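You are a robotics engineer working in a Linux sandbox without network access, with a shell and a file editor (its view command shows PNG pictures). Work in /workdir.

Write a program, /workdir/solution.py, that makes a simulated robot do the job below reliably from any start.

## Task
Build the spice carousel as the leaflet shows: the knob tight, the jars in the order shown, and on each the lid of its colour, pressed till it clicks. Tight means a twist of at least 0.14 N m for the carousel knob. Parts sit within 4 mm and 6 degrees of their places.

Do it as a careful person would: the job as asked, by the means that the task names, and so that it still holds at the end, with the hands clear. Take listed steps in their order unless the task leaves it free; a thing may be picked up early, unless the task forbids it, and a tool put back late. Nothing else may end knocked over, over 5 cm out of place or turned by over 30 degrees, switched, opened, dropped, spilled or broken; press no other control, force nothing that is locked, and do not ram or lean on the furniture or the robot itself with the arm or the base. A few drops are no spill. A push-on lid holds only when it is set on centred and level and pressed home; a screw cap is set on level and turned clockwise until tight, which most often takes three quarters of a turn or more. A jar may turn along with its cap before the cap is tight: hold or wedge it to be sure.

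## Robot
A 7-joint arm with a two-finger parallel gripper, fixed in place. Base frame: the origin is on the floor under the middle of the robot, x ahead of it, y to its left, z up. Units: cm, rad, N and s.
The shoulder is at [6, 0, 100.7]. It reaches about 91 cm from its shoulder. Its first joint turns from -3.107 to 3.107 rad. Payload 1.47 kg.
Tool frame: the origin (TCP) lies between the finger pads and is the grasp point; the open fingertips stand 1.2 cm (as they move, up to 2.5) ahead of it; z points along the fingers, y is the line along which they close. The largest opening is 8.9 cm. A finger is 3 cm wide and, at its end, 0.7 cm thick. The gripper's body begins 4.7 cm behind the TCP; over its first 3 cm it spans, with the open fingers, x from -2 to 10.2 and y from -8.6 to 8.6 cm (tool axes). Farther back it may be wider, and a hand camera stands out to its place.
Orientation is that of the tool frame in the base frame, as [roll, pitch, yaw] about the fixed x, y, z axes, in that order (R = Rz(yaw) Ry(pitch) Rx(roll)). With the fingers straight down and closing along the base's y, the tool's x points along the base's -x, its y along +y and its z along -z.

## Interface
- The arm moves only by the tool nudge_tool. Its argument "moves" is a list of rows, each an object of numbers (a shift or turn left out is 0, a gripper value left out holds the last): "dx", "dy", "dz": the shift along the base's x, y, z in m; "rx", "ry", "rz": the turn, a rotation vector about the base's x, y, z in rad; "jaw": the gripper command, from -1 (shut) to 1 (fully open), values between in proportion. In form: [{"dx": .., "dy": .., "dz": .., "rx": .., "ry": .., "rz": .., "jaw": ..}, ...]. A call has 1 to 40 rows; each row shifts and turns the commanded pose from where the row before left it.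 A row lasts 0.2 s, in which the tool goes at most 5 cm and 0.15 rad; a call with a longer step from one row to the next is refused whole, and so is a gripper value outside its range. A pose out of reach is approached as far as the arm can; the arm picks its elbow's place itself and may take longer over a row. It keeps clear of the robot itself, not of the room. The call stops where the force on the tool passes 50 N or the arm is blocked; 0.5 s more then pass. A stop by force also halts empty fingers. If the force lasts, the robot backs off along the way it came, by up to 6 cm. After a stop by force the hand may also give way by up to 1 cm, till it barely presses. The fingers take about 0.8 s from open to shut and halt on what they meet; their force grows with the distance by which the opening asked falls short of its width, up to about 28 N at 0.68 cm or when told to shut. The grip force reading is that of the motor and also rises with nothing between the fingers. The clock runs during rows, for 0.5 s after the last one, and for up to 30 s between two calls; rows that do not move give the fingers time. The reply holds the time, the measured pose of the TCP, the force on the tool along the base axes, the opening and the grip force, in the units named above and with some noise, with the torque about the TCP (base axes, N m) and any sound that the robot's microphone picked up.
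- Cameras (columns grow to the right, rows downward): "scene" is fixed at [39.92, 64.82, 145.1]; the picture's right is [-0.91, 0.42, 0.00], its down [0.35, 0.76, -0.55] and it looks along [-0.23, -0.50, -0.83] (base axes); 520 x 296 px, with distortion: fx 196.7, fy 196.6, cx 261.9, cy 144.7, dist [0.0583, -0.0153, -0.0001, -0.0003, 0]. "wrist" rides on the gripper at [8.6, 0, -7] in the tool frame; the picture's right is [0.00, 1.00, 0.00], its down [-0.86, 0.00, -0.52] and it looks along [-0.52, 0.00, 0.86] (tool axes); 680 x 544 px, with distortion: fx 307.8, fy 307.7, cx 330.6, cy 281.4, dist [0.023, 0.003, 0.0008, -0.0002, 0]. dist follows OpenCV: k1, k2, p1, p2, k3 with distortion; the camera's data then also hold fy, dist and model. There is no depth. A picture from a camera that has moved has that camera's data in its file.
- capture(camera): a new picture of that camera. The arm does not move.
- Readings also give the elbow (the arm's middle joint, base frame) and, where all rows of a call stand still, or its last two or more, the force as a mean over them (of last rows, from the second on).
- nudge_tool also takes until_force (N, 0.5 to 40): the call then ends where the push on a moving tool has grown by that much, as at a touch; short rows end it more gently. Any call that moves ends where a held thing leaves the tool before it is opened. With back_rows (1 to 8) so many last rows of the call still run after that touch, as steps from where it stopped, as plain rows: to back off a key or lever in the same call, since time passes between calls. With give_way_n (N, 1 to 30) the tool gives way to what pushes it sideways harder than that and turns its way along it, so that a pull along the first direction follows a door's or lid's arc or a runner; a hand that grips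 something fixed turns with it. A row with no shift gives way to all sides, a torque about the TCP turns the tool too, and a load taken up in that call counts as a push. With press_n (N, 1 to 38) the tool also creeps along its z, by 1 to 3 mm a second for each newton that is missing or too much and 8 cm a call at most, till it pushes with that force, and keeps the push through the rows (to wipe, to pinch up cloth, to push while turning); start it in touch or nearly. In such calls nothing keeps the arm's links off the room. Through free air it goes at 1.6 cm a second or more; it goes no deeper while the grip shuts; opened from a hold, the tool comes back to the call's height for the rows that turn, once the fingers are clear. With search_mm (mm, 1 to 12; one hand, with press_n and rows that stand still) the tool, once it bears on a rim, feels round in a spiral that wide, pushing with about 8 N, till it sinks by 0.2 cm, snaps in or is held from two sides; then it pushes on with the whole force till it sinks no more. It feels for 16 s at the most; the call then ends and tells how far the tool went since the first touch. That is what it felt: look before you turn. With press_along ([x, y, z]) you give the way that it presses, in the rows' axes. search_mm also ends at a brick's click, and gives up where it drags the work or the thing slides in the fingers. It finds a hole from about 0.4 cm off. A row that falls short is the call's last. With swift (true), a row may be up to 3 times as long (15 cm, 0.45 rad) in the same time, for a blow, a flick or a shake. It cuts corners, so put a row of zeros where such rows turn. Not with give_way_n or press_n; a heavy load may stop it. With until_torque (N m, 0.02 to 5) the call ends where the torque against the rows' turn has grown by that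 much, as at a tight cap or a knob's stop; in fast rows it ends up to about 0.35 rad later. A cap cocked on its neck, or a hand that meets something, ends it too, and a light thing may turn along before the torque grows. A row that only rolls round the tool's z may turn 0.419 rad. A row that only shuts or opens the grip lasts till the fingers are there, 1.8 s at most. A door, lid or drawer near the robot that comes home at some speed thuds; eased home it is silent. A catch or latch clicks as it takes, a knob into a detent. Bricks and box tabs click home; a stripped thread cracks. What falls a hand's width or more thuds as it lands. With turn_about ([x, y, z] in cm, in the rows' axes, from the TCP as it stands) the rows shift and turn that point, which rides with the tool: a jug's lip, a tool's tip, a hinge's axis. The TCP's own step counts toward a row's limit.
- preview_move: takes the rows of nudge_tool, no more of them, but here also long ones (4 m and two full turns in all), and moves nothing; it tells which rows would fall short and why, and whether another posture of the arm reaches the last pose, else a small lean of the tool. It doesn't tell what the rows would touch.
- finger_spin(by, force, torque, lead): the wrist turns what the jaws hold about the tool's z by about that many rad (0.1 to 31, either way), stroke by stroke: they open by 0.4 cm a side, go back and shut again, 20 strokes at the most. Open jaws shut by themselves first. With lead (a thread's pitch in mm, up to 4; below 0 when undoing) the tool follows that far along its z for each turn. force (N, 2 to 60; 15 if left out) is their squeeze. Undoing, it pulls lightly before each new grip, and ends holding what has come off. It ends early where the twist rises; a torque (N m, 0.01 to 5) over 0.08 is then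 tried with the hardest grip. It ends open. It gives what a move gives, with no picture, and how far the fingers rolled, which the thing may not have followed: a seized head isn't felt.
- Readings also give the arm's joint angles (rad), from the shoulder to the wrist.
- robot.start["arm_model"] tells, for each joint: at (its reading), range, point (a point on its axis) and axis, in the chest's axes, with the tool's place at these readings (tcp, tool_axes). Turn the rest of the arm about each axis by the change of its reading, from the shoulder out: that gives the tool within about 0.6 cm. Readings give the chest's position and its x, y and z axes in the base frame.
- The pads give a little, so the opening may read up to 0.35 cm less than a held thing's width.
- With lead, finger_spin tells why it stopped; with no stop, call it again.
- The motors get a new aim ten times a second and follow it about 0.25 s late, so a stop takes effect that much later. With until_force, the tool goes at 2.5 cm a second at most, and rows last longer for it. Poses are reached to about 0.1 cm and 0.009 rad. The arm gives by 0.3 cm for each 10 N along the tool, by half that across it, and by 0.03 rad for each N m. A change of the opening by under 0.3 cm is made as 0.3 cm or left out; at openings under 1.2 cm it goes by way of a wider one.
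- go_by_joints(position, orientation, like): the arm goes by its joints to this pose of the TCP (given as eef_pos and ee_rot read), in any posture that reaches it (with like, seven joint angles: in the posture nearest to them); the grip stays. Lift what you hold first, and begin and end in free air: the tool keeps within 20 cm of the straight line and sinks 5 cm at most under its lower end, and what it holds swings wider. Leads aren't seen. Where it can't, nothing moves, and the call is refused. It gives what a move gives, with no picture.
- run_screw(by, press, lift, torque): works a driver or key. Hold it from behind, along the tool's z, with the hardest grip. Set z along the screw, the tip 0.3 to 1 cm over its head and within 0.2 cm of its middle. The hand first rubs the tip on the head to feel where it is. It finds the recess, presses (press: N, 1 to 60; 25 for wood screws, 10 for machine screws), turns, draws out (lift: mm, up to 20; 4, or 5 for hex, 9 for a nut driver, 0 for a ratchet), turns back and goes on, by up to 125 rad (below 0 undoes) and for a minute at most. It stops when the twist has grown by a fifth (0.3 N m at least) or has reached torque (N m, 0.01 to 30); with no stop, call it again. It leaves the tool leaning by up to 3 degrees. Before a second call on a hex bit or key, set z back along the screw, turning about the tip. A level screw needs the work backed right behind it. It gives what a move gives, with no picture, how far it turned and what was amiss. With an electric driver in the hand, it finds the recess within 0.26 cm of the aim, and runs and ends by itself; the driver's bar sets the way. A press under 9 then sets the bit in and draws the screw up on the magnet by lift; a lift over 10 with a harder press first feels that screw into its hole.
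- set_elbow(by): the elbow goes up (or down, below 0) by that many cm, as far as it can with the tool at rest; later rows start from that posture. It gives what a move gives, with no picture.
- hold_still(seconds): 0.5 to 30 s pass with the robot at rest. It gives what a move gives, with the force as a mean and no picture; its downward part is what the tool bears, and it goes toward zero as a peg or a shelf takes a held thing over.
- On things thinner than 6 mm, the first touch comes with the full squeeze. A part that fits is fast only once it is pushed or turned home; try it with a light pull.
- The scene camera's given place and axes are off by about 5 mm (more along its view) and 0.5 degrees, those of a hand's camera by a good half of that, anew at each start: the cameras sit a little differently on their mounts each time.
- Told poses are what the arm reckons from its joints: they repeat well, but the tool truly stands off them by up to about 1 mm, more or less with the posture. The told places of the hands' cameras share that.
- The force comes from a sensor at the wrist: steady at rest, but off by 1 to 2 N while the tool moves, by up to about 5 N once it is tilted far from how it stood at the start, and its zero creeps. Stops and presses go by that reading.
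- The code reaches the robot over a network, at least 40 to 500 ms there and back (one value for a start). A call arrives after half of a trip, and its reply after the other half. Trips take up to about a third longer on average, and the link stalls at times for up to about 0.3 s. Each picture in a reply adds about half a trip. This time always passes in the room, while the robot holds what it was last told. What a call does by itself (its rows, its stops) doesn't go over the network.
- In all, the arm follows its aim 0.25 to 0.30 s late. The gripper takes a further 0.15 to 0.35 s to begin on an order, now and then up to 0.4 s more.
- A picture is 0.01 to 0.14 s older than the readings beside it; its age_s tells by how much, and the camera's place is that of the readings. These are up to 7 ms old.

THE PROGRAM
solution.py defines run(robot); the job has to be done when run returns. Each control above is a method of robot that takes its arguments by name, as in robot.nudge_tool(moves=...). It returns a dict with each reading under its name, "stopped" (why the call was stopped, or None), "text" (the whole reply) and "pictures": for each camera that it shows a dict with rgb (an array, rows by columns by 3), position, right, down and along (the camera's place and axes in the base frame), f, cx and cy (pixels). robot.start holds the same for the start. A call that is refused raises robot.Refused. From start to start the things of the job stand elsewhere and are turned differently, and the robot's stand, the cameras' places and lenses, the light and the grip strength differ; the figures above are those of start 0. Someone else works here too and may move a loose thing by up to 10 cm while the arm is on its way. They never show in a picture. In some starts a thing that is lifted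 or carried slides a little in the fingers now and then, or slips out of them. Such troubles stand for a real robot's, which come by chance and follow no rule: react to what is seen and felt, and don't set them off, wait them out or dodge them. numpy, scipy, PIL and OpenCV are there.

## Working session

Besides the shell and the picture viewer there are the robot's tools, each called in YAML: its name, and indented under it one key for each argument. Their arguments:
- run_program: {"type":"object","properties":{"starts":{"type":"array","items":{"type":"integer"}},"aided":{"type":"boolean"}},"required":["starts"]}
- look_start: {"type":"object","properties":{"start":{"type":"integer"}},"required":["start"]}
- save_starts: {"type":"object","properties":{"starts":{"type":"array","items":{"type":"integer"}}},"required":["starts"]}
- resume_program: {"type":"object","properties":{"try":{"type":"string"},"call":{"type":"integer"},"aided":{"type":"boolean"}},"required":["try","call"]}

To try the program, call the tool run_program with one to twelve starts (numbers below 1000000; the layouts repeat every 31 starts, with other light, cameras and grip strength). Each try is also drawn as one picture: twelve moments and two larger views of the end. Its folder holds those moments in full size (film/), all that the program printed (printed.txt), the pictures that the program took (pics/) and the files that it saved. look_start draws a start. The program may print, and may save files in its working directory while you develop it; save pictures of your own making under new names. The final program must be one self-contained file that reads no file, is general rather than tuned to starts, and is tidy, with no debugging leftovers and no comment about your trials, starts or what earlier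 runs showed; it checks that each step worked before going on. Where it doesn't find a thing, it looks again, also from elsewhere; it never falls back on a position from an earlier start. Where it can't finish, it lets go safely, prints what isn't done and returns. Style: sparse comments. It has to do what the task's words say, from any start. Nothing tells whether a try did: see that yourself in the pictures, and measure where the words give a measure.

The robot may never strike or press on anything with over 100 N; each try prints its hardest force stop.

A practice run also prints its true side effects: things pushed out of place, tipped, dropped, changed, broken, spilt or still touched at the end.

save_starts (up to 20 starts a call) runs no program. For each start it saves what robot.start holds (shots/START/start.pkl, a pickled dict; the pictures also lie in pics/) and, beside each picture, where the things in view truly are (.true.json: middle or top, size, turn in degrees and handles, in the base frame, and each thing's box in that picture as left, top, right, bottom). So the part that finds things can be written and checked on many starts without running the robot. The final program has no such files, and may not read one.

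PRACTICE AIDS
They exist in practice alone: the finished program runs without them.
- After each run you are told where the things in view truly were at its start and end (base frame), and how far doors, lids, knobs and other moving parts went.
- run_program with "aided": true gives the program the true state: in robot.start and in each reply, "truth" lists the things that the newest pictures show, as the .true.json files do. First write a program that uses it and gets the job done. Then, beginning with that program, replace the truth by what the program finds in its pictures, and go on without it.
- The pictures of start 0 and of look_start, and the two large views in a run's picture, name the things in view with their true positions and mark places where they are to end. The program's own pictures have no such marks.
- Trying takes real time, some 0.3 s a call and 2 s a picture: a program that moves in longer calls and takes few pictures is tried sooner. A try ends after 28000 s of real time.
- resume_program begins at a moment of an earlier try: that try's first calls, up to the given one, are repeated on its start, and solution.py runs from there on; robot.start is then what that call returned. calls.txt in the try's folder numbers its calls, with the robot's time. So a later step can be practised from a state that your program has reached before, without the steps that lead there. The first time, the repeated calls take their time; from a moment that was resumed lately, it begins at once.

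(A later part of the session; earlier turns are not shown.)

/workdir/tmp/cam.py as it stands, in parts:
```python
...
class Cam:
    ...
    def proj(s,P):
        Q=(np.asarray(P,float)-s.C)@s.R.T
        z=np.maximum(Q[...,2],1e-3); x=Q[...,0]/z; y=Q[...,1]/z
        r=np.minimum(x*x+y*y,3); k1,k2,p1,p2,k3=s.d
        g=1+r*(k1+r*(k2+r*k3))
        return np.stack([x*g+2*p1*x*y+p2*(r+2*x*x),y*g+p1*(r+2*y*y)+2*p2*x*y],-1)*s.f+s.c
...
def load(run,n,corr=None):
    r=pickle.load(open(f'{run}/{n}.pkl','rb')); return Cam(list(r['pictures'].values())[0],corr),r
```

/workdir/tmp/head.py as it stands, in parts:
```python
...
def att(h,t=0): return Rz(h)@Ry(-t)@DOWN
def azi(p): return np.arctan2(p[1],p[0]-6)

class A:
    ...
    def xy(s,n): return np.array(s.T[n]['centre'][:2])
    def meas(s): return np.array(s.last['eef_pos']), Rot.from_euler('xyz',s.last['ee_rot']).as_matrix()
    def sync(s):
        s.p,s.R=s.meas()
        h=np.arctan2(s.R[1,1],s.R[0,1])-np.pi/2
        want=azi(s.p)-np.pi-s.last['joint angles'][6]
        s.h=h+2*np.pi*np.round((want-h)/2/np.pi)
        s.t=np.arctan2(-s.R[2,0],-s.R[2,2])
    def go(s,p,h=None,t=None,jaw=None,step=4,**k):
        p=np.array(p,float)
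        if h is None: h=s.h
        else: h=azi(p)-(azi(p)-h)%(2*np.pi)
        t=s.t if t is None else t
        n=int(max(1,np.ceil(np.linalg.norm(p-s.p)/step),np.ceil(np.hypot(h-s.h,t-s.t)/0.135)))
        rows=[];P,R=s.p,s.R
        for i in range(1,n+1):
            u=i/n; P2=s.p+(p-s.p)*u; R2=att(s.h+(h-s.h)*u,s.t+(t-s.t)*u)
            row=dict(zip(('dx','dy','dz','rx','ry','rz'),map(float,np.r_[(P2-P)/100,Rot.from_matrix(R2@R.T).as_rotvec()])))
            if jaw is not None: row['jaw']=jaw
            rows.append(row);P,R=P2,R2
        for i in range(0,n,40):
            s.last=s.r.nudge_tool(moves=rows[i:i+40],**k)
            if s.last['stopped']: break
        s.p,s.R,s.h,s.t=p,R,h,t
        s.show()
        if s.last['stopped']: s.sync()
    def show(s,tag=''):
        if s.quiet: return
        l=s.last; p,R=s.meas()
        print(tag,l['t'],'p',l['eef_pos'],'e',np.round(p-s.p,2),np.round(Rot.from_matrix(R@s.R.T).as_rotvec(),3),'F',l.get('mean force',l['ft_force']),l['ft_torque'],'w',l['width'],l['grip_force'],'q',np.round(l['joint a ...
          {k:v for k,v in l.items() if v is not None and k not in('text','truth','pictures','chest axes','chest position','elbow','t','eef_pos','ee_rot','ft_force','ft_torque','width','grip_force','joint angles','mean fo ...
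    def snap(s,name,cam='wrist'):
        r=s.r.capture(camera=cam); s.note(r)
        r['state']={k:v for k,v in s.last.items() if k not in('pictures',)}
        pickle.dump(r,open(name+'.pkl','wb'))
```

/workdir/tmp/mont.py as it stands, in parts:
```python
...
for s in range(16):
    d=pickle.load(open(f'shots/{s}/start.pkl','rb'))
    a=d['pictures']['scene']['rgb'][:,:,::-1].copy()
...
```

View /workdir/tmp/m.png

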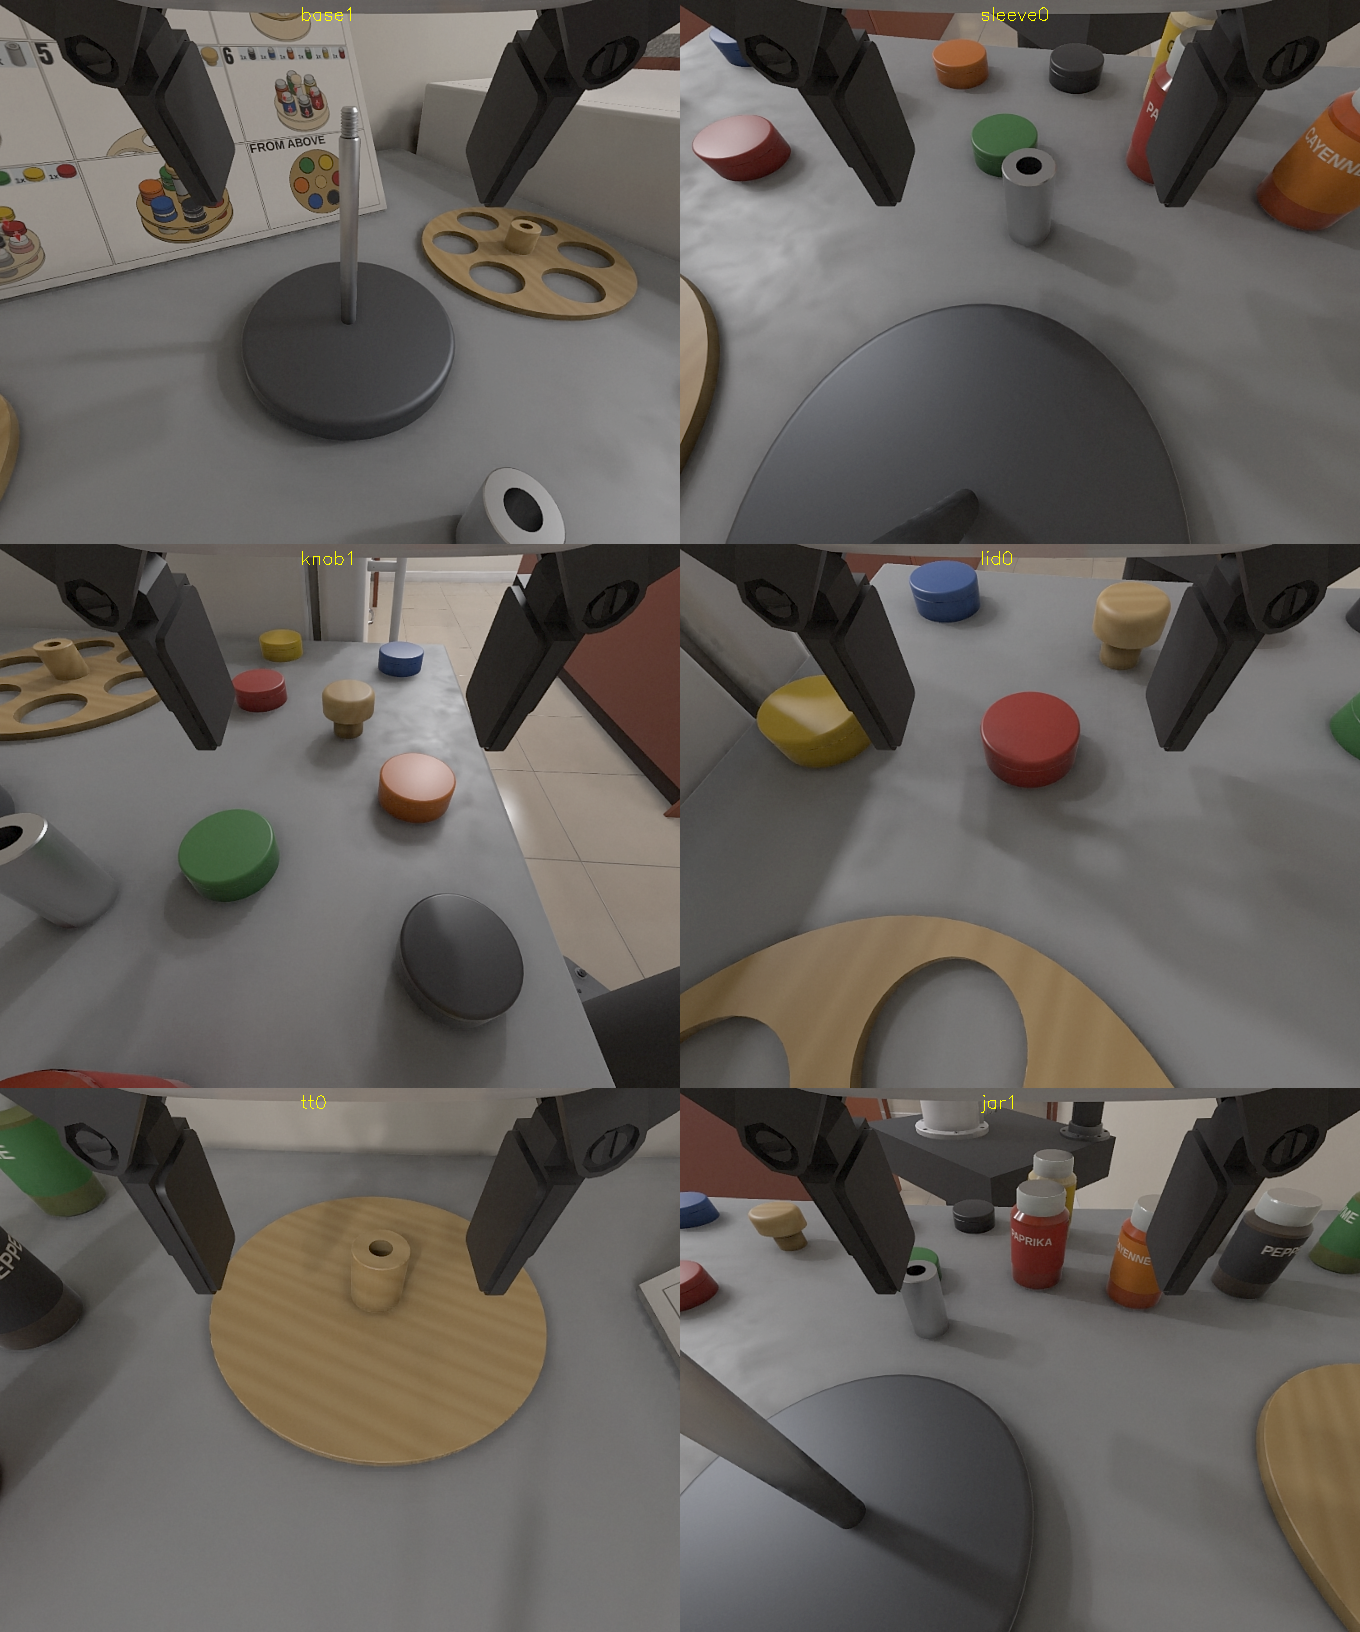

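```bash
cd /workdir; cat > tmp/dims.py <<'E'
import sys; sys.path.insert(0,'tmp')
from cam import *
from scipy.optimize import least_squares
from scipy.ndimage import map_coordinates
run='runs/007_start0'
names='base0 base1 base2 ring0 ring1 sleeve0 sleeve1 knob0 knob1 lid0 tt0 tt1 jar0 jar1'.split()
raw={n:pickle.load(open(f'{run}/{n}.pkl','rb')) for n in names}
T={t['name']:t for r in raw.values() for t in r['truth']}
P=dict(ring_r=9.1,ring_z=0.6,hole_r=2.3,hole_R=5.9,ring_a=np.radians(36),rhub_r=1.3,rbore=0.6,tt_r=9.1,tt_z=0.8,thub_r=1.4,tbore=0.6,sl_r=1.2,sbore=0.6,lid_r=2.1,lid_z=1.7,neck_r=1.7,base_r=6.9,base_z=1.6)
for k in range(6): P[f'c{k}']=0.
objs={'ring':'bamboo jar ring','tt':'bamboo turntable','sl':'steel sleeve','lid':'red jar lid','jar':'orange spice jar','base':'carousel base'}
for o,n in objs.items(): P[o+'x'],P[o+'y']=T[n]['centre'][:2]
def circles(P):
    L=[]
    def add(o,r,z,views,kind='all',off=(0,0)): L.append((np.array([P[o+'x']+off[0],P[o+'y']+off[1],74+z]),r,views,kind))
    V=['ring0','ring1']
    add('ring',P['ring_r'],P['ring_z'],V,'far'); add('ring',P['rhub_r'],3.0,V); add('ring',P['rbore'],3.0,V)
    for k in range(6):
        a=P['ring_a']+k*np.pi/3; add('ring',P['hole_r'],P['ring_z'],V,'near',(P['hole_R']*np.cos(a),P['hole_R']*np.sin(a)))
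        add('ring',P['hole_r'],0,V,'far',(P['hole_R']*np.cos(a),P['hole_R']*np.sin(a)))
    V=['tt0','tt1']
    add('tt',P['tt_r'],P['tt_z'],V,'far'); add('tt',P['thub_r'],4.0,V); add('tt',P['tbore'],4.0,V)
    V=['sleeve0','sleeve1']
    add('sl',P['sl_r'],4.6,V); add('sl',P['sbore'],4.6,V)
    add('lid',P['lid_r'],P['lid_z'],['lid0','knob1','sleeve0'],'far')
    add('jar',P['neck_r'],7,['jar0'])
    add('base',P['base_r'],P['base_z'],['base0','base1','base2'],'far')
    return L
def cams(P): return {n:Cam(raw[n]['pictures']['wrist'],np.array([P[f'c{k}'] for k in range(6)])) for n in names}
th=np.linspace(0,2*np.pi,60,endpoint=False); U=np.c_[np.cos(th),np.sin(th),0*th]
def draw(P,views,fn):
    cs=cams(P); ims=[]
    for v in views:
        im=cv2.resize((255*(cs[v].rgb[...,::-1]/255)**0.7).astype(np.uint8),None,fx=2,fy=2,interpolation=cv2.INTER_CUBIC)
        for c,r,V,kind in circles(P):
            if v in V:
                for u in cs[v].proj(c+r*U): cv2.circle(im,tuple(np.round((u+0.25)*2*8).astype(int)),6,(0,255,0),-1,cv2.LINE_AA,3)
        ims.append(im[::-1,::-1][200:1000,280:1080])
    cv2.imwrite(fn,np.vstack([np.hstack(ims[i:i+2]) for i in range(0,len(ims),2)]))
if __name__=='__main__':
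  keys=list(P); x0=np.array([P[k] for k in keys]); x=x0.copy()
  sig=np.array([0.03 if k[-1] in 'xy' else (0.3 if k in('c0','c1','c2') else 0.006 if k in('c3','c4','c5') else 1) for k in keys])
  for reach in (14,10,7,5,4,3,2,2,2):
    Pk=dict(zip(keys,x)); cs=cams(Pk); obs=[]
    for i,(c,r,V,kind) in enumerate(circles(Pk)):
        for v in V:
            cam=cs[v]; uv=cam.proj(c+r*U); t=np.roll(uv,-1,0)-np.roll(uv,1,0); n=np.c_[t[:,1],-t[:,0]]; n/=np.linalg.norm(n,axis=1)[:,None]
            f=U@(cam.C-c)-r
            m={'all':f>-1e9,'far':f<0,'near':f>0}[kind]&(uv>5).all(1)&(uv[:,0]<674)&(uv[:,1]<538)
            rr=min(reach,0.5*np.linalg.norm(uv[0]-uv[30])/2)
            s=np.arange(-rr-1,rr+1.01,0.25); S=uv[:,None]+s[None,:,None]*n[:,None]
            im=cv2.GaussianBlur(cam.rgb.astype(np.float32),(0,0),0.7)
            v_=cv2.remap(im,S[...,0].astype(np.float32),S[...,1].astype(np.float32),cv2.INTER_CUBIC)
            g=np.linalg.norm(v_[:,8:]-v_[:,:-8],axis=2); j=g.argmax(1); m&=(j>0)&(j<g.shape[1]-1)&(g.max(1)>6)
            obs.append((i,v,m,(uv+s[4+j][:,None]*n)[m],n[m]))
    def res(x):
        Pk=dict(zip(keys,x)); cs=cams(Pk); L=circles(Pk)
        return np.concatenate([((cs[v].proj(L[i][0]+L[i][1]*U[m])-e)*n).sum(1) for i,v,m,e,n in obs]+[(x-x0)/sig])
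    r=least_squares(res,x,loss='cauchy',f_scale=max(reach/4,0.6),x_scale=sig); x=r.x
    print(reach,np.median(np.abs(r.fun)))
  Pk=dict(zip(keys,x)); print({k:round(float(v),4) for k,v in Pk.items()}); pickle.dump(Pk,open('tmp/P.pkl','wb'))
  draw(Pk,['ring0','tt0','sleeve0','base1'],'tmp/m.png')
E
python3 tmp/dims.py
```

```text
14 0.6404516430355874
10 0.591957841006788
7 0.5409105818662453
5 0.45117769370646477
4 0.4297892428478772
3 0.4060404680582201
2 0.29514771653220645
2 0.2703773966562336
2 0.26585895733803067
{'ring_r': 9.3966, 'ring_z': 0.0386, 'hole_r': 2.3294, 'hole_R': 6.1105, 'ring_a': 0.6301, 'rhub_r': 1.1106, 'rbore': 0.4034, 'tt_r': 9.0693, 'tt_z': 0.7476, 'thub_r': 1.3798, 'tbore': 0.5648, 'sl_r': 1.2018, 'sbore': 0.5695, 'lid_r': 2.0277, 'lid_z': 1.6011, 'neck_r': 1.814, 'base_r': 7.2426, 'base_z': 0.884, 'c0': 0.1575, 'c1': -0.0964, 'c2': -0.069, 'c3': -0.0031, 'c4': -0.001, 'c5': 0.0027, 'ringx': 62.0645, 'ringy': 35.6703, 'ttx': 28.473, 'tty': 67.6737, 'slx': 38.2012, 'sly': 40.0933, 'lidx': 48.8942, 'lidy': 25.0135, 'jarx': 24.6612, 'jary': 47.6756, 'basex': 47.0053, 'basey': 48.7107}
```

View /workdir/tmp/m.png

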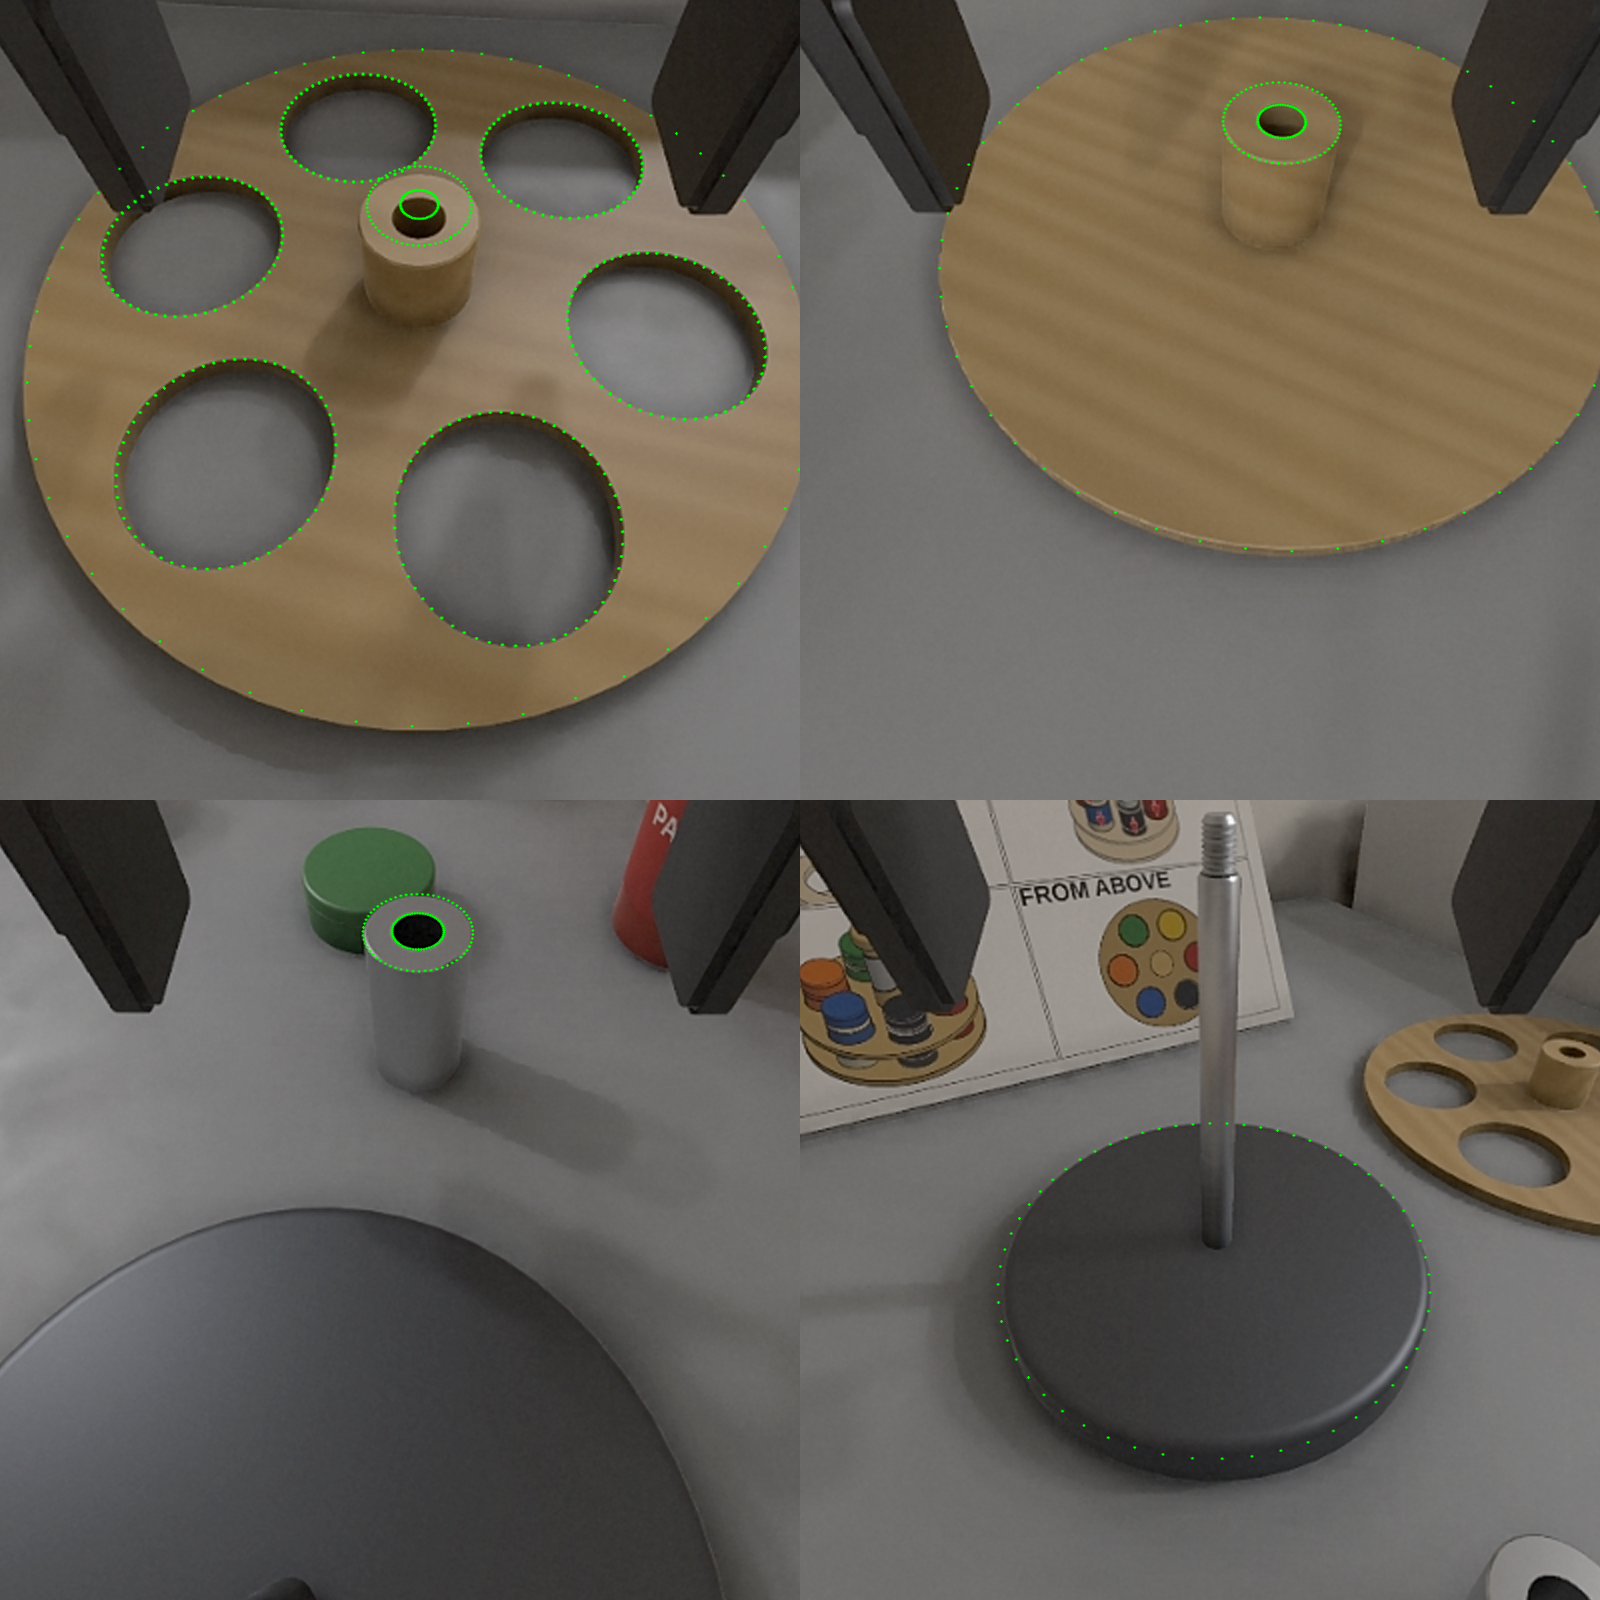

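```bash
cd /workdir; python3 - <<'E'
s=open('tmp/dims.py').read()
s=s.replace("V,'near',(P['hole_R']","V,'all',(P['hole_R']").replace("        add('ring',P['hole_r'],0,V,'far',(P['hole_R']*np.cos(a),P['hole_R']*np.sin(a)))\n","")
s=s.replace("0.03 if k[-1] in 'xy'","0.002 if k in('ring_r','tt_r') else 0.1 if k[-1] in 'xy'").replace("for reach in (14,10,7,5,4,3,2,2,2)","for reach in (8,6,5,4,3,2,2,2)")
s=s.replace("hole_r=2.3,hole_R=5.9","hole_r=2.25,hole_R=5.9").replace("P[f'c{k}']=0.","P[f'c{k}']=[0.157,-0.1,-0.07,-0.003,-0.001,0.0027][k]")
s=s.replace("add('base',P['base_r'],P['base_z'],['base0','base1','base2'],'far')","add('base',P['base_r'],P['base_z'],['base0','base1','base2','sleeve0','jar1'],'far')")
open('tmp/dims.py','w').write(s)
E
python3 tmp/dims.py | tail -2
cat > tmp/prof.py <<'E'
import sys; sys.path.insert(0,'tmp')
from cam import *
P=pickle.load(open('tmp/P.pkl','rb')); corr=np.array([P[f'c{k}'] for k in range(6)])
def side(view,xy,z0,z1,w,res=0.02):
    cam,_=load('runs/007_start0',view,corr)
    d=np.array(xy)-cam.C[:2]; d/=np.linalg.norm(d); l=np.array([d[1],-d[0]])
    U,Z=np.meshgrid(np.arange(-w,w,res),np.arange(z1,z0,-res))
    uv=cam.proj(np.dstack([xy[0]+U*l[0],xy[1]+U*l[1],74+Z])).astype(np.float32)
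    im=cv2.remap(cam.rgb,uv[...,0],uv[...,1],cv2.INTER_CUBIC); im=(255*(im[...,::-1]/255)**0.6).astype(np.uint8).copy()
    for z in np.arange(np.ceil(z0),z1,1):
        y=int((z1-z)/res); cv2.line(im,(0,y),(15,y),(0,255,0),1); cv2.putText(im,'%g'%z,(17,y+4),0,0.4,(0,255,0))
        for u in np.arange(-2,2.1,.5): cv2.circle(im,(int((u+w)/res),y),1,(0,0,255),-1)
    return im
a=[side('base1',(P['basex'],P['basey']),-0.5,15.5,1.6),side('knob1',(40.62,22.5),-1.5,4.5,2.6),side('jar1',(28.3,40.8),-1.5,8.5,3),side('sleeve0',(P['slx'],P['sly']),-1.5,6.5,2),side('knob1',(32.95,24.15),-2.5,4.5,3)]
H=max(i.shape[0] for i in a)
cv2.imwrite('tmp/m.png',np.hstack([np.pad(i,((0,H-i.shape[0]),(0,4),(0,0))) for i in a]))
E
python3 tmp/prof.py
```

```text
2 0.23402848588961264
{'ring_r': 9.0995, 'ring_z': 0.5854, 'hole_r': 2.2438, 'hole_R': 5.901, 'ring_a': 0.6316, 'rhub_r': 1.2656, 'rbore': 0.5681, 'tt_r': 9.0999, 'tt_z': 0.7855, 'thub_r': 1.3892, 'tbore': 0.5689, 'sl_r': 1.2076, 'sbore': 0.5729, 'lid_r': 2.024, 'lid_z': 1.6731, 'neck_r': 1.8195, 'base_r': 6.9242, 'base_z': 1.5937, 'c0': 0.0624, 'c1': 0.066, 'c2': 0.016, 'c3': 0.0015, 'c4': -0.0007, 'c5': 0.0045, 'ringx': 61.9308, 'ringy': 35.6678, 'ttx': 28.3139, 'tty': 67.9564, 'slx': 37.9667, 'sly': 39.9523, 'lidx': 48.6881, 'lidy': 24.893, 'jarx': 24.3639, 'jary': 47.5745, 'basex': 46.9157, 'basey': 48.4558}
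```

View /workdir/tmp/m.png

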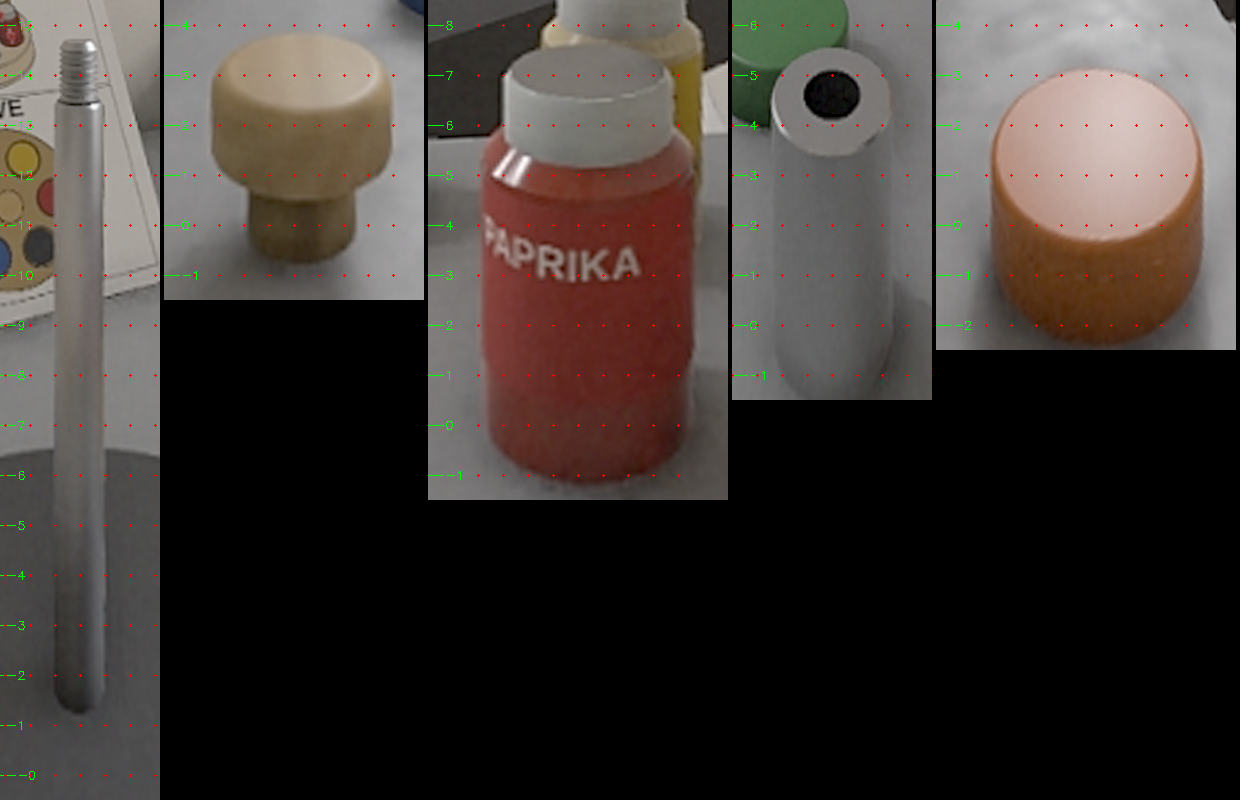

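```bash
cd /workdir; cat >> tmp/head.py <<'E'
    def jaw(s,w):
        s.last=s.r.nudge_tool(moves=[{'jaw':float(np.clip(w/8.89*2-1,-1,1))}]); s.show('jaw')
    def raw(s,rows,tag='raw',**k):
        s.last=s.r.nudge_tool(moves=rows,**k); s.show(tag); s.sync()
    def settle(s):
        p,R=s.meas(); d=(s.p-p)/100; w=Rot.from_matrix(s.R@R.T).as_rotvec()
        s.last=s.r.nudge_tool(moves=[dict(zip(('dx','dy','dz','rx','ry','rz'),map(float,np.r_[d,w])))]); s.show('settle')
Z=74.
E
cat tmp/head.py > solution.py; cat >> solution.py <<'E'
def run(robot):
    a=A(robot); a.quiet=True
    H=97
    a.go([35,40,105],a.h+azi([35,40])-azi(a.p))
    b=a.xy('carousel base')
    a.go([*b,H],0.78-1.57)
    a.quiet=False
    a.jaw(2.8)
    a.go([*b,88]); a.settle(); a.settle()
    a.go([*b,80],until_force=3,step=1)
    a.snap('palm')
    a.go([*b,H])
    t=0.49
    p=a.xy('bamboo turntable')
    h=0.78+1.57
    G=np.array([-0.6,0,0.3])
    def tcp(q,z): return np.r_[q,z]-att(h,t)@G
    a.go(tcp(p,H),h,t,jaw=0.3)
    a.go(tcp(p,Z+4)); a.settle()
    a.snap('tt_pre'); a.snap('tt_sc','scene')
    a.jaw(0)
    a.snap('tt_grip')
    a.go(tcp(p,H))
    a.snap('tt_up')
    a.go(tcp(b,H))
    a.go(tcp(b,Z+14.7+4+0.6)); a.settle()
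    a.snap('tt_over')
    a.go(tcp(b,Z+14.7+4-3),until_force=3,step=0.5)
    a.snap('tt_in')
E
```

```text
(no output)
```

run_program:
  starts: [0]
  aided: true

```text
start 0: the program crashed; ended at 21 s after 12 calls; force stops 0; side effects: sp base is still touched; picture: runs/008_start0/film.png
truly, at the start (base frame, cm): carousel base middle [46.9, 48.5, 81.3], turned 135.0 degrees; bamboo turntable middle [28.3, 67.9, 76.0], turned 24.0 degrees; bamboo jar ring middle [61.9, 35.7, 75.5], turned 36.0 degrees; steel sleeve middle [38.0, 40.0, 76.3], turned -135.0 degrees; red spice jar middle [28.1, 40.8, 77.5], turned -70.0 degrees; yellow spice jar middle [22.1, 36.8, 77.5], turned -59.0 degrees; green spice jar middle [7.1, 58.4, 77.5], turned 14.0 degrees; orange spice jar middle [24.4, 47.8, 77.5], turned 75.0 degrees; blue spice jar middle [12.7, 47.0, 77.5], turned -118.0 degrees; black spice jar middle [17.0, 53.4, 77.5], turned -32.0 degrees; carousel knob middle [40.5, 22.4, 75.6], turned -33.0 degrees; red jar lid middle [48.8, 24.9, 74.8], turned -13.0 degrees; yellow jar lid middle [55.7, 18.3, 74.8], turned 4.0 degrees; green jar lid middle [35.5, 34.1, 74.8], turned 69.0 degrees; orange jar lid middle [32.8, 24.1, 74.8], turned 0.0 degrees; blue jar lid middle [45.4, 11.5, 74.8], turned -23.0 degrees
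truly, at the end (base frame, cm): carousel base middle [46.9, 48.5, 81.3], turned 135.0 degrees; bamboo turntable middle [28.3, 67.9, 76.0], turned 24.0 degrees; bamboo jar ring middle [61.9, 35.7, 75.5], turned 36.0 degrees; steel sleeve middle [38.0, 40.0, 76.3], turned -135.0 degrees; red spice jar middle [28.1, 40.8, 77.5], turned -70.0 degrees; yellow spice jar middle [22.1, 36.8, 77.5], turned -59.0 degrees; green spice jar middle [7.1, 58.4, 77.5], turned 14.0 degrees; orange spice jar middle [24.4, 47.8, 77.5], turned 75.0 degrees; blue spice jar middle [12.7, 47.0, 77.5], turned -118.0 degrees; black spice jar middle [17.0, 53.4, 77.5], turned -32.0 degrees; carousel knob middle [40.5, 22.4, 75.6], turned -33.0 degrees; red jar lid middle [48.8, 24.9, 74.8], turned -13.0 degrees; yellow jar lid middle [55.7, 18.3, 74.8], turned 4.0 degrees; green jar lid middle [35.5, 34.1, 74.8], turned 69.0 degrees; orange jar lid middle [32.8, 24.1, 74.8], turned 0.0 degrees; blue jar lid middle [45.4, 11.5, 74.8], turned -23.0 degrees
jaw 8.4 p [46.9, 48.47, 97.03] e [ 0.   -0.03  0.03] [0.003 0.002 0.001] F [-0.01, 0.1, -0.08] [0.0, -0.01, 0.0] w 2.81 0.0 q [ 1.12 -0.38 -1.6 ] {}
 9.7 p [46.92, 48.49, 88.05] e [ 0.02 -0.01  0.05] [0.005 0.002 0.001] F [-0.1, 0.0, -0.1] [-0.01, -0.01, 0.02] w 2.81 0.1 q [ 1.14 -0.38 -1.63] {}
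settle 10.7 p [46.93, 48.44, 87.97] e [ 0.03 -0.06 -0.03] [-0.009 -0.001  0.001] F [0.0, 0.1, 0.1] [-0.02, 0.01, 0.01] w 2.81 0.0 q [ 1.14 -0.38 -1.62] {}
settle 11.7 p [46.86, 48.6, 87.97] e [-0.04  0.1  -0.03] [0.005 0.002 0.001] F [0.0, 0.0, -0.1] [-0.01, -0.01, 0.0] w 2.81 0.0 q [ 1.14 -0.38 -1.63] {}
 14.4 p [46.84, 48.54, 84.04] e [-0.06  0.04  4.04] [0.003 0.002 0.001] F [-0.3, 0.1, 0.8] [-0.03, -0.02, 0.02] w 2.81 0.1 q [ 1.13 -0.35 -1.64] {'stopped': "stopped in row 5: the force on the tool changed by as much as was asked; the commanded pose now lies on the row's line, as far along as the tool got", 'stopped in row 5': "the force on the tool changed by as much as was asked; the commanded pose now lies on the row's line, as far along as the tool got"}
 16.4 p [46.94, 48.46, 97.04] e [ 0.04 -0.04  0.04] [ 0.003  0.    -0.   ] F [0.0, 0.0, 0.2] [0.01, 0.0, 0.0] w 2.81 0.0 q [ 1.09 -0.34 -1.59] {}
 18.9 p [40.74, 54.71, 97.0] e [ 11.97 -12.71   0.02] [ 0.092 -0.384  2.072] F [-0.1, -0.1, 0.1] [0.0, -0.02, 0.01] w 5.8 0.1 q [ 1.12 -0.41 -0.36] {'out of reach, approached as far as the arm can': 'row 9 (row 9: the arm is stretched; short by 1.1 cm and 0.14 rad)'}
 20.9 p [40.74, 54.74, 78.06] e [ 11.97 -12.68   0.08] [ 0.093 -0.388  2.073] F [-0.1, 0.1, 2.0] [0.03, -0.1, 0.01] w 5.8 0.8 q [ 1.32 -0.55 -0.48] {}
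Traceback (most recent call last):
  File "solution.py", line 78, in run
    a.go(tcp(p,Z+4)); a.settle()
                      ~~~~~~~~^^
  File "solution.py", line 58, in settle
    s.last=s.r.nudge_tool(moves=[dict(zip(('dx','dy','dz','rx','ry','rz'),map(float,np.r_[d,w])))]); s.show('settle')
           ~~~~~~~~~~~~~~^^^^^^^^^^^^^^^^^^^^^^^^^^^^^^^^^^^^^^^^^^^^^^^^^^^^^^^^^^^^^^^^^^^^^^^^^^
Refused: row 1 steps farther than a row can; nothing moved
```

```bash
cd /workdir; cat > tmp/lay.py <<'E'
import pickle, numpy as np, cv2, json
L={}
for s in range(31):
    T={}
    for c in ('scene','wrist'):
        for t in json.load(open(f'shots/{s}/pics/000_{c}.true.json'))['things']: T[t['name']]=np.array(t['centre'][:2])
    L[s]=T
    r={n:np.hypot(p[0]-6,p[1]) for n,p in T.items()}
    b=T['carousel base']
    near=sorted((round(float(np.linalg.norm(p-b)),1),n) for n,p in T.items() if n!='carousel base')[0]
    small=[n for n in T if 'bamboo' not in n and 'base' not in n]
    dm=min(np.linalg.norm(T[a]-T[c]) for a in small for c in small if a!=c)
    J=[v for n,v in r.items() if 'spice' in n]; Ld=[v for n,v in r.items() if 'lid' in n]
    print(s,'base %.1f tt %.1f ring %.1f sl %.1f knob %.1f jar %.0f-%.1f lid %.0f-%.1f'%(r['carousel base'],r['bamboo turntable'],r['bamboo jar ring'],r['steel sleeve'],r['carousel knob'],min(J),max(J),min(Ld),max(Ld)),near,'%.1f'%dm)
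pickle.dump(L,open('tmp/layouts.pkl','wb'))
for z in (77,81,85,89,91,93,97,102):
    print(z,[round(float(24.68*np.sin(l)+7.6*np.cos(l)+np.sqrt(64.3**2-(z+24.68*np.cos(l)-7.6*np.sin(l)-100.7)**2)),1) for l in (0,.1,.2,.3,.4,.5,.6,.7,.8)])
E
python3 tmp/lay.py
```

```text
0 base 63.4 tt 71.5 ring 66.3 sl 51.2 knob 41.1 jar 40-58.4 lid 36-53.0 (12.3, 'steel sleeve') 6.4
1 base 56.6 tt 73.5 ring 60.1 sl 49.4 knob 29.3 jar 37-81.7 lid 32-46.6 (14.7, 'steel sleeve') 7.6
2 base 68.5 tt 82.5 ring 72.2 sl 51.9 knob 58.6 jar 52-71.4 lid 45-53.2 (12.9, 'green spice jar') 6.4
3 base 47.0 tt 69.2 ring 56.7 sl 63.4 knob 33.7 jar 41-64.3 lid 27-43.6 (14.6, 'red jar lid') 7.0
4 base 62.1 tt 68.2 ring 63.7 sl 44.2 knob 42.5 jar 35-53.9 lid 38-50.8 (12.1, 'green jar lid') 8.0
5 base 63.2 tt 83.2 ring 67.9 sl 51.3 knob 68.5 jar 45-72.8 lid 41-73.9 (13.5, 'green spice jar') 6.6
6 base 53.6 tt 67.8 ring 59.1 sl 69.1 knob 35.9 jar 43-77.4 lid 31-42.4 (12.0, 'green jar lid') 6.6
7 base 62.9 tt 79.6 ring 67.8 sl 44.9 knob 45.9 jar 48-78.4 lid 39-55.2 (14.8, 'yellow spice jar') 6.1
8 base 71.9 tt 80.5 ring 67.5 sl 50.9 knob 49.9 jar 52-70.3 lid 44-59.6 (18.5, 'red jar lid') 6.7
9 base 53.3 tt 74.6 ring 62.1 sl 46.9 knob 40.6 jar 51-73.8 lid 34-68.1 (13.5, 'carousel knob') 6.6
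10 base 56.7 tt 67.5 ring 65.0 sl 33.1 knob 45.6 jar 41-53.1 lid 34-71.5 (15.3, 'green jar lid') 6.8
11 base 69.0 tt 69.1 ring 67.4 sl 51.8 knob 44.6 jar 46-59.1 lid 39-56.6 (14.0, 'blue spice jar') 7.7
12 base 56.0 tt 69.1 ring 63.8 sl 43.4 knob 48.0 jar 37-59.6 lid 36-48.6 (12.6, 'carousel knob') 6.4
13 base 60.8 tt 71.8 ring 58.6 sl 50.1 knob 45.2 jar 38-59.4 lid 36-45.7 (13.7, 'orange spice jar') 6.0
14 base 59.5 tt 66.9 ring 64.4 sl 43.7 knob 47.5 jar 46-73.3 lid 36-47.6 (13.0, 'orange spice jar') 7.1
15 base 64.6 tt 78.5 ring 70.6 sl 52.1 knob 76.7 jar 56-79.7 lid 43-51.6 (13.1, 'carousel knob') 7.3
16 base 69.3 tt 77.6 ring 74.6 sl 61.7 knob 44.5 jar 43-65.6 lid 34-57.6 (12.7, 'steel sleeve') 8.5
17 base 68.9 tt 77.6 ring 67.8 sl 58.1 knob 41.8 jar 43-63.1 lid 41-53.4 (16.7, 'blue jar lid') 6.8
18 base 59.7 tt 72.5 ring 66.9 sl 37.9 knob 64.9 jar 46-72.5 lid 40-71.2 (11.4, 'carousel knob') 7.9
19 base 66.1 tt 84.0 ring 70.0 sl 54.9 knob 51.7 jar 50-81.0 lid 41-78.5 (13.1, 'green jar lid') 7.7
20 base 70.2 tt 72.5 ring 71.8 sl 52.0 knob 50.1 jar 44-60.6 lid 46-77.6 (12.5, 'green jar lid') 6.6
21 base 46.2 tt 53.4 ring 58.8 sl 32.0 knob 39.8 jar 21-65.0 lid 25-56.8 (13.6, 'green jar lid') 7.2
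22 base 69.9 tt 84.2 ring 69.8 sl 54.3 knob 54.1 jar 49-71.5 lid 44-82.6 (11.7, 'red jar lid') 7.4
23 base 58.3 tt 74.1 ring 59.7 sl 53.9 knob 49.5 jar 37-60.0 lid 37-62.9 (13.1, 'orange jar lid') 6.6
24 base 60.9 tt 68.3 ring 67.6 sl 40.3 knob 46.9 jar 41-66.3 lid 33-69.6 (14.1, 'red spice jar') 6.6
25 base 68.8 tt 79.5 ring 67.1 sl 42.8 knob 43.1 jar 51-65.2 lid 43-52.3 (16.9, 'red spice jar') 7.0
26 base 43.5 tt 66.9 ring 59.0 sl 57.5 knob 61.7 jar 45-60.7 lid 33-58.2 (15.7, 'steel sleeve') 6.8
27 base 63.1 tt 75.4 ring 63.6 sl 49.5 knob 75.1 jar 46-67.4 lid 41-70.0 (11.4, 'orange spice jar') 6.9
28 base 69.2 tt 79.5 ring 70.9 sl 45.3 knob 58.8 jar 50-80.2 lid 46-60.2 (14.2, 'yellow spice jar') 7.4
29 base 67.9 tt 77.8 ring 72.1 sl 45.3 knob 79.6 jar 45-79.5 lid 45-59.7 (13.1, 'carousel knob') 7.4
30 base 65.6 tt 83.5 ring 68.9 sl 68.2 knob 44.7 jar 47-67.2 lid 46-78.1 (12.5, 'green jar lid') 7.8
77 [71.9, 74.3, 76.6, 78.8, 80.8, 82.6, 84.1, 85.3, 86.2]
81 [71.7, 74.2, 76.6, 78.8, 80.9, 82.8, 84.4, 85.8, 86.8]
85 [71.3, 73.8, 76.3, 78.6, 80.8, 82.8, 84.5, 86.0, 87.2]
89 [70.6, 73.2, 75.7, 78.1, 80.4, 82.5, 84.4, 86.0, 87.3]
91 [70.1, 72.8, 75.3, 77.8, 80.1, 82.3, 84.2, 85.9, 87.3]
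93 [69.6, 72.3, 74.9, 77.4, 79.8, 82.0, 84.0, 85.7, 87.2]
97 [68.4, 71.1, 73.8, 76.4, 78.9, 81.2, 83.3, 85.2, 86.8]
102 [66.4, 69.2, 72.0, 74.7, 77.4, 79.8, 82.1, 84.2, 86.0]
```

```bash
cd /workdir; ls runs/008_start0/film; cat > tmp/hand.py <<'E'
import sys; sys.path.insert(0,'tmp')
from cam import *
import json
# project scene pictures onto the tool's x-z plane or y-z plane
ims=[]
sc=[]
for s in range(34):
    d=pickle.load(open(f'shots/{s}/start.pkl','rb')); cam=Cam(d['pictures']['scene'])
    p=np.array(d['eef_pos']); R=Rot.from_euler('xyz',d['ee_rot']).as_matrix()
    v=R.T@(cam.C-(p-R[:,2]*10)); n=np.linalg.norm(v); uv=cam.proj(np.array([p,p-R[:,2]*25]))
    if (uv>0).all() and (uv[:,0]<520).all() and (uv[:,1]<296).all(): sc.append((abs(v[1])/n,abs(v[0])/n,s,cam,p,R))
def draw(s,cam,p,R,ax):
    res=0.06; U,Z=np.meshgrid(np.arange(-12,14,res),np.arange(-36,5,res))
    uv=cam.proj(p+U[...,None]*R[:,ax]+Z[...,None]*R[:,2]).astype(np.float32)
    im=cv2.remap(cam.rgb,uv[...,0],uv[...,1],cv2.INTER_CUBIC); im=(255*(im[...,::-1]/255)**0.6).astype(np.uint8).copy()
    for z in range(-35,5,5):
        cv2.putText(im,str(z),(0,int((z+36)/res)+4),0,0.4,(0,255,0))
        for u in range(-10,14,5): cv2.circle(im,(int((u+12)/res),int((z+36)/res)),2,(0,0,255) if u else (255,0,0),-1)
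    return im
for a,b,s,cam,p,R in sorted(sc,key=lambda t:-t[0])[:3]: print(a,s); ims.append(draw(s,cam,p,R,0))
for a,b,s,cam,p,R in sorted(sc,key=lambda t:-t[1])[:1]: print(b,s); ims.append(draw(s,cam,p,R,1))
cv2.imwrite('tmp/m.png',np.hstack(ims))
E
python3 tmp/hand.py
```

```text
00_0s.png
01_0s.png
02_6s.png
03_6s.png
04_6s.png
05_12s.png
06_12s.png
07_19s.png
08_19s.png
09_19s.png
10_21s.png
11_21s.png
0.9688437621921895 17
0.9479674274099957 21
0.9161191899411318 6
0.5737077953458478 32
```

View /workdir/tmp/m.png

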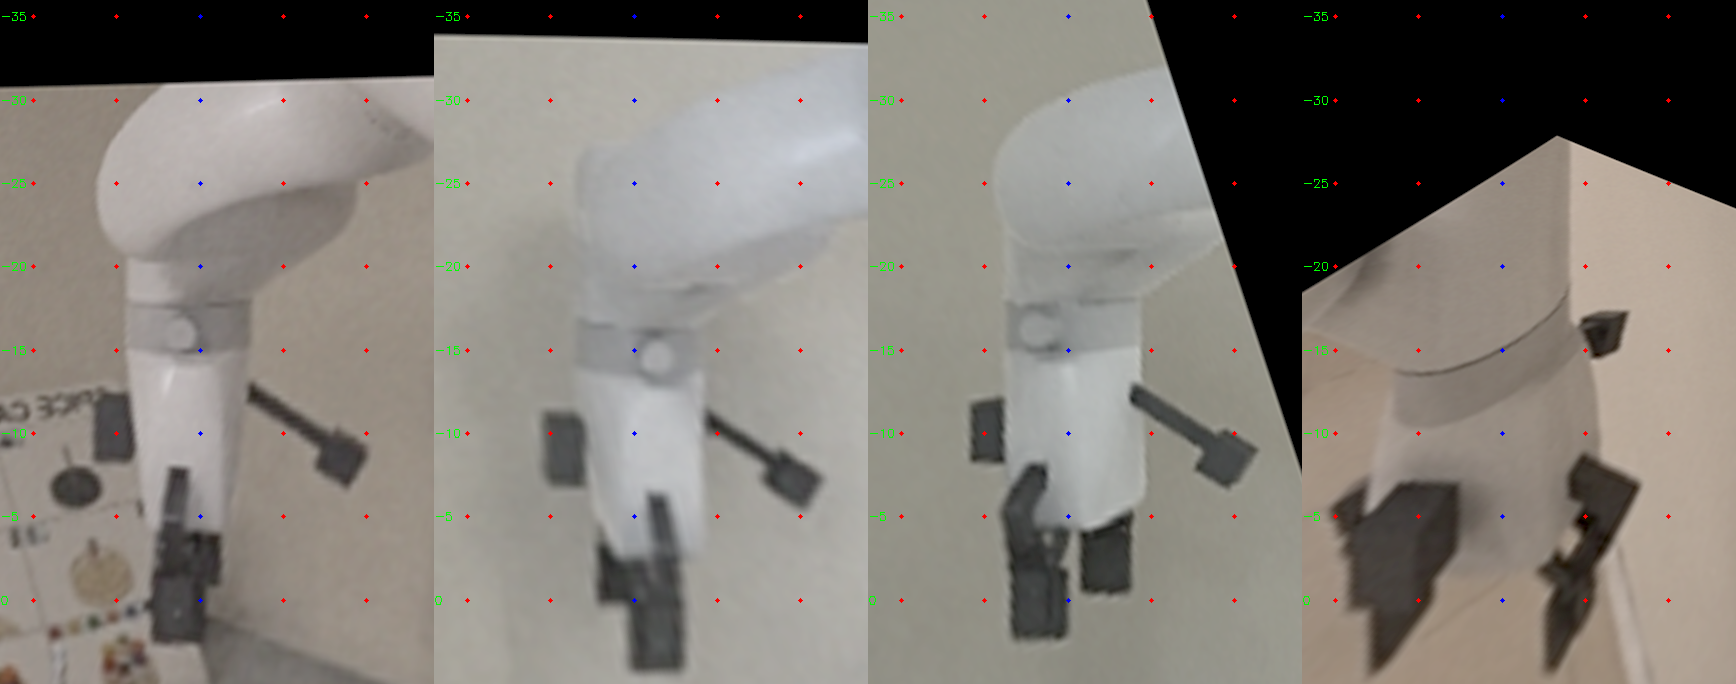

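```bash
cd /workdir; python3 - <<'E'
s=open('tmp/head.py').read()
s=s.replace("""        p,R=s.meas(); d=(s.p-p)/100; w=Rot.from_matrix(s.R@R.T).as_rotvec()
""","""        p,R=s.meas(); d=(s.p-p)/100; w=np.zeros(3)
""")
s=s.replace("        if s.last['stopped']: s.sync()\n","        if s.last['stopped']: s.sync()\n        if any('reach' in k for k in s.last): raise SystemExit('short')\n")
s=s.replace("if v is not None and k not in","if v is not None and not k.startswith('stopped in') and k not in").replace("{k:v for k,v in l.items() if v is","{k:str(v)[:200] for k,v in l.items() if v is")
open('tmp/head.py','w').write(s)
E
cat tmp/head.py > solution.py; cat >> solution.py <<'E'
def run(robot):
    a=A(robot); a.quiet=True
    H=97
    a.go([35,40,105],a.h+azi([35,40])-azi(a.p))
    b=a.xy('carousel base')
    for name,top,seat,t,G in (('bamboo turntable',4,1.8,-0.55,(0.6,0,0.3)),('bamboo jar ring',3,5.8,-0.45,(0.4,0,0.8)),('steel sleeve',4.6,8.8,-0.0,(0,0,0.0))):
        p=a.xy(name); h=azi(p)+np.pi; G=np.array(G); n=name.split()[-1]
        def tcp(q,z): return np.r_[q,z]-att(h,t)@G
        a.go(tcp(p,H),h,t,jaw=0.3)
        a.quiet=False
        a.go(tcp(p,Z+top)); a.settle()
        a.snap(n+'_pre')
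        a.jaw(0)
        a.snap(n+'_grip')
        a.go(tcp(p,H))
        h=azi(b)+np.pi
        a.go(tcp(b,H),h)
        a.go(tcp(b,Z+14.7+top+0.6)); a.settle()
        a.snap(n+'_over')
        a.go(tcp(b,Z+14.7+top-3),until_force=3,step=0.5)
        if a.last['stopped']:
            a.raw([{}]*3,press_n=6,search_mm=4,press_along=[0,0,-1]); print(a.last['text'])
        a.go(a.p+[0,0,Z+seat+top-0.5-(a.p+att(h,t)@G)[2]],until_force=5,step=1)
        a.snap(n+'_in')
        a.jaw(5)
        a.go(a.p+[0,0,H-a.p[2]])
        a.quiet=True
E
```

```text
(no output)
```

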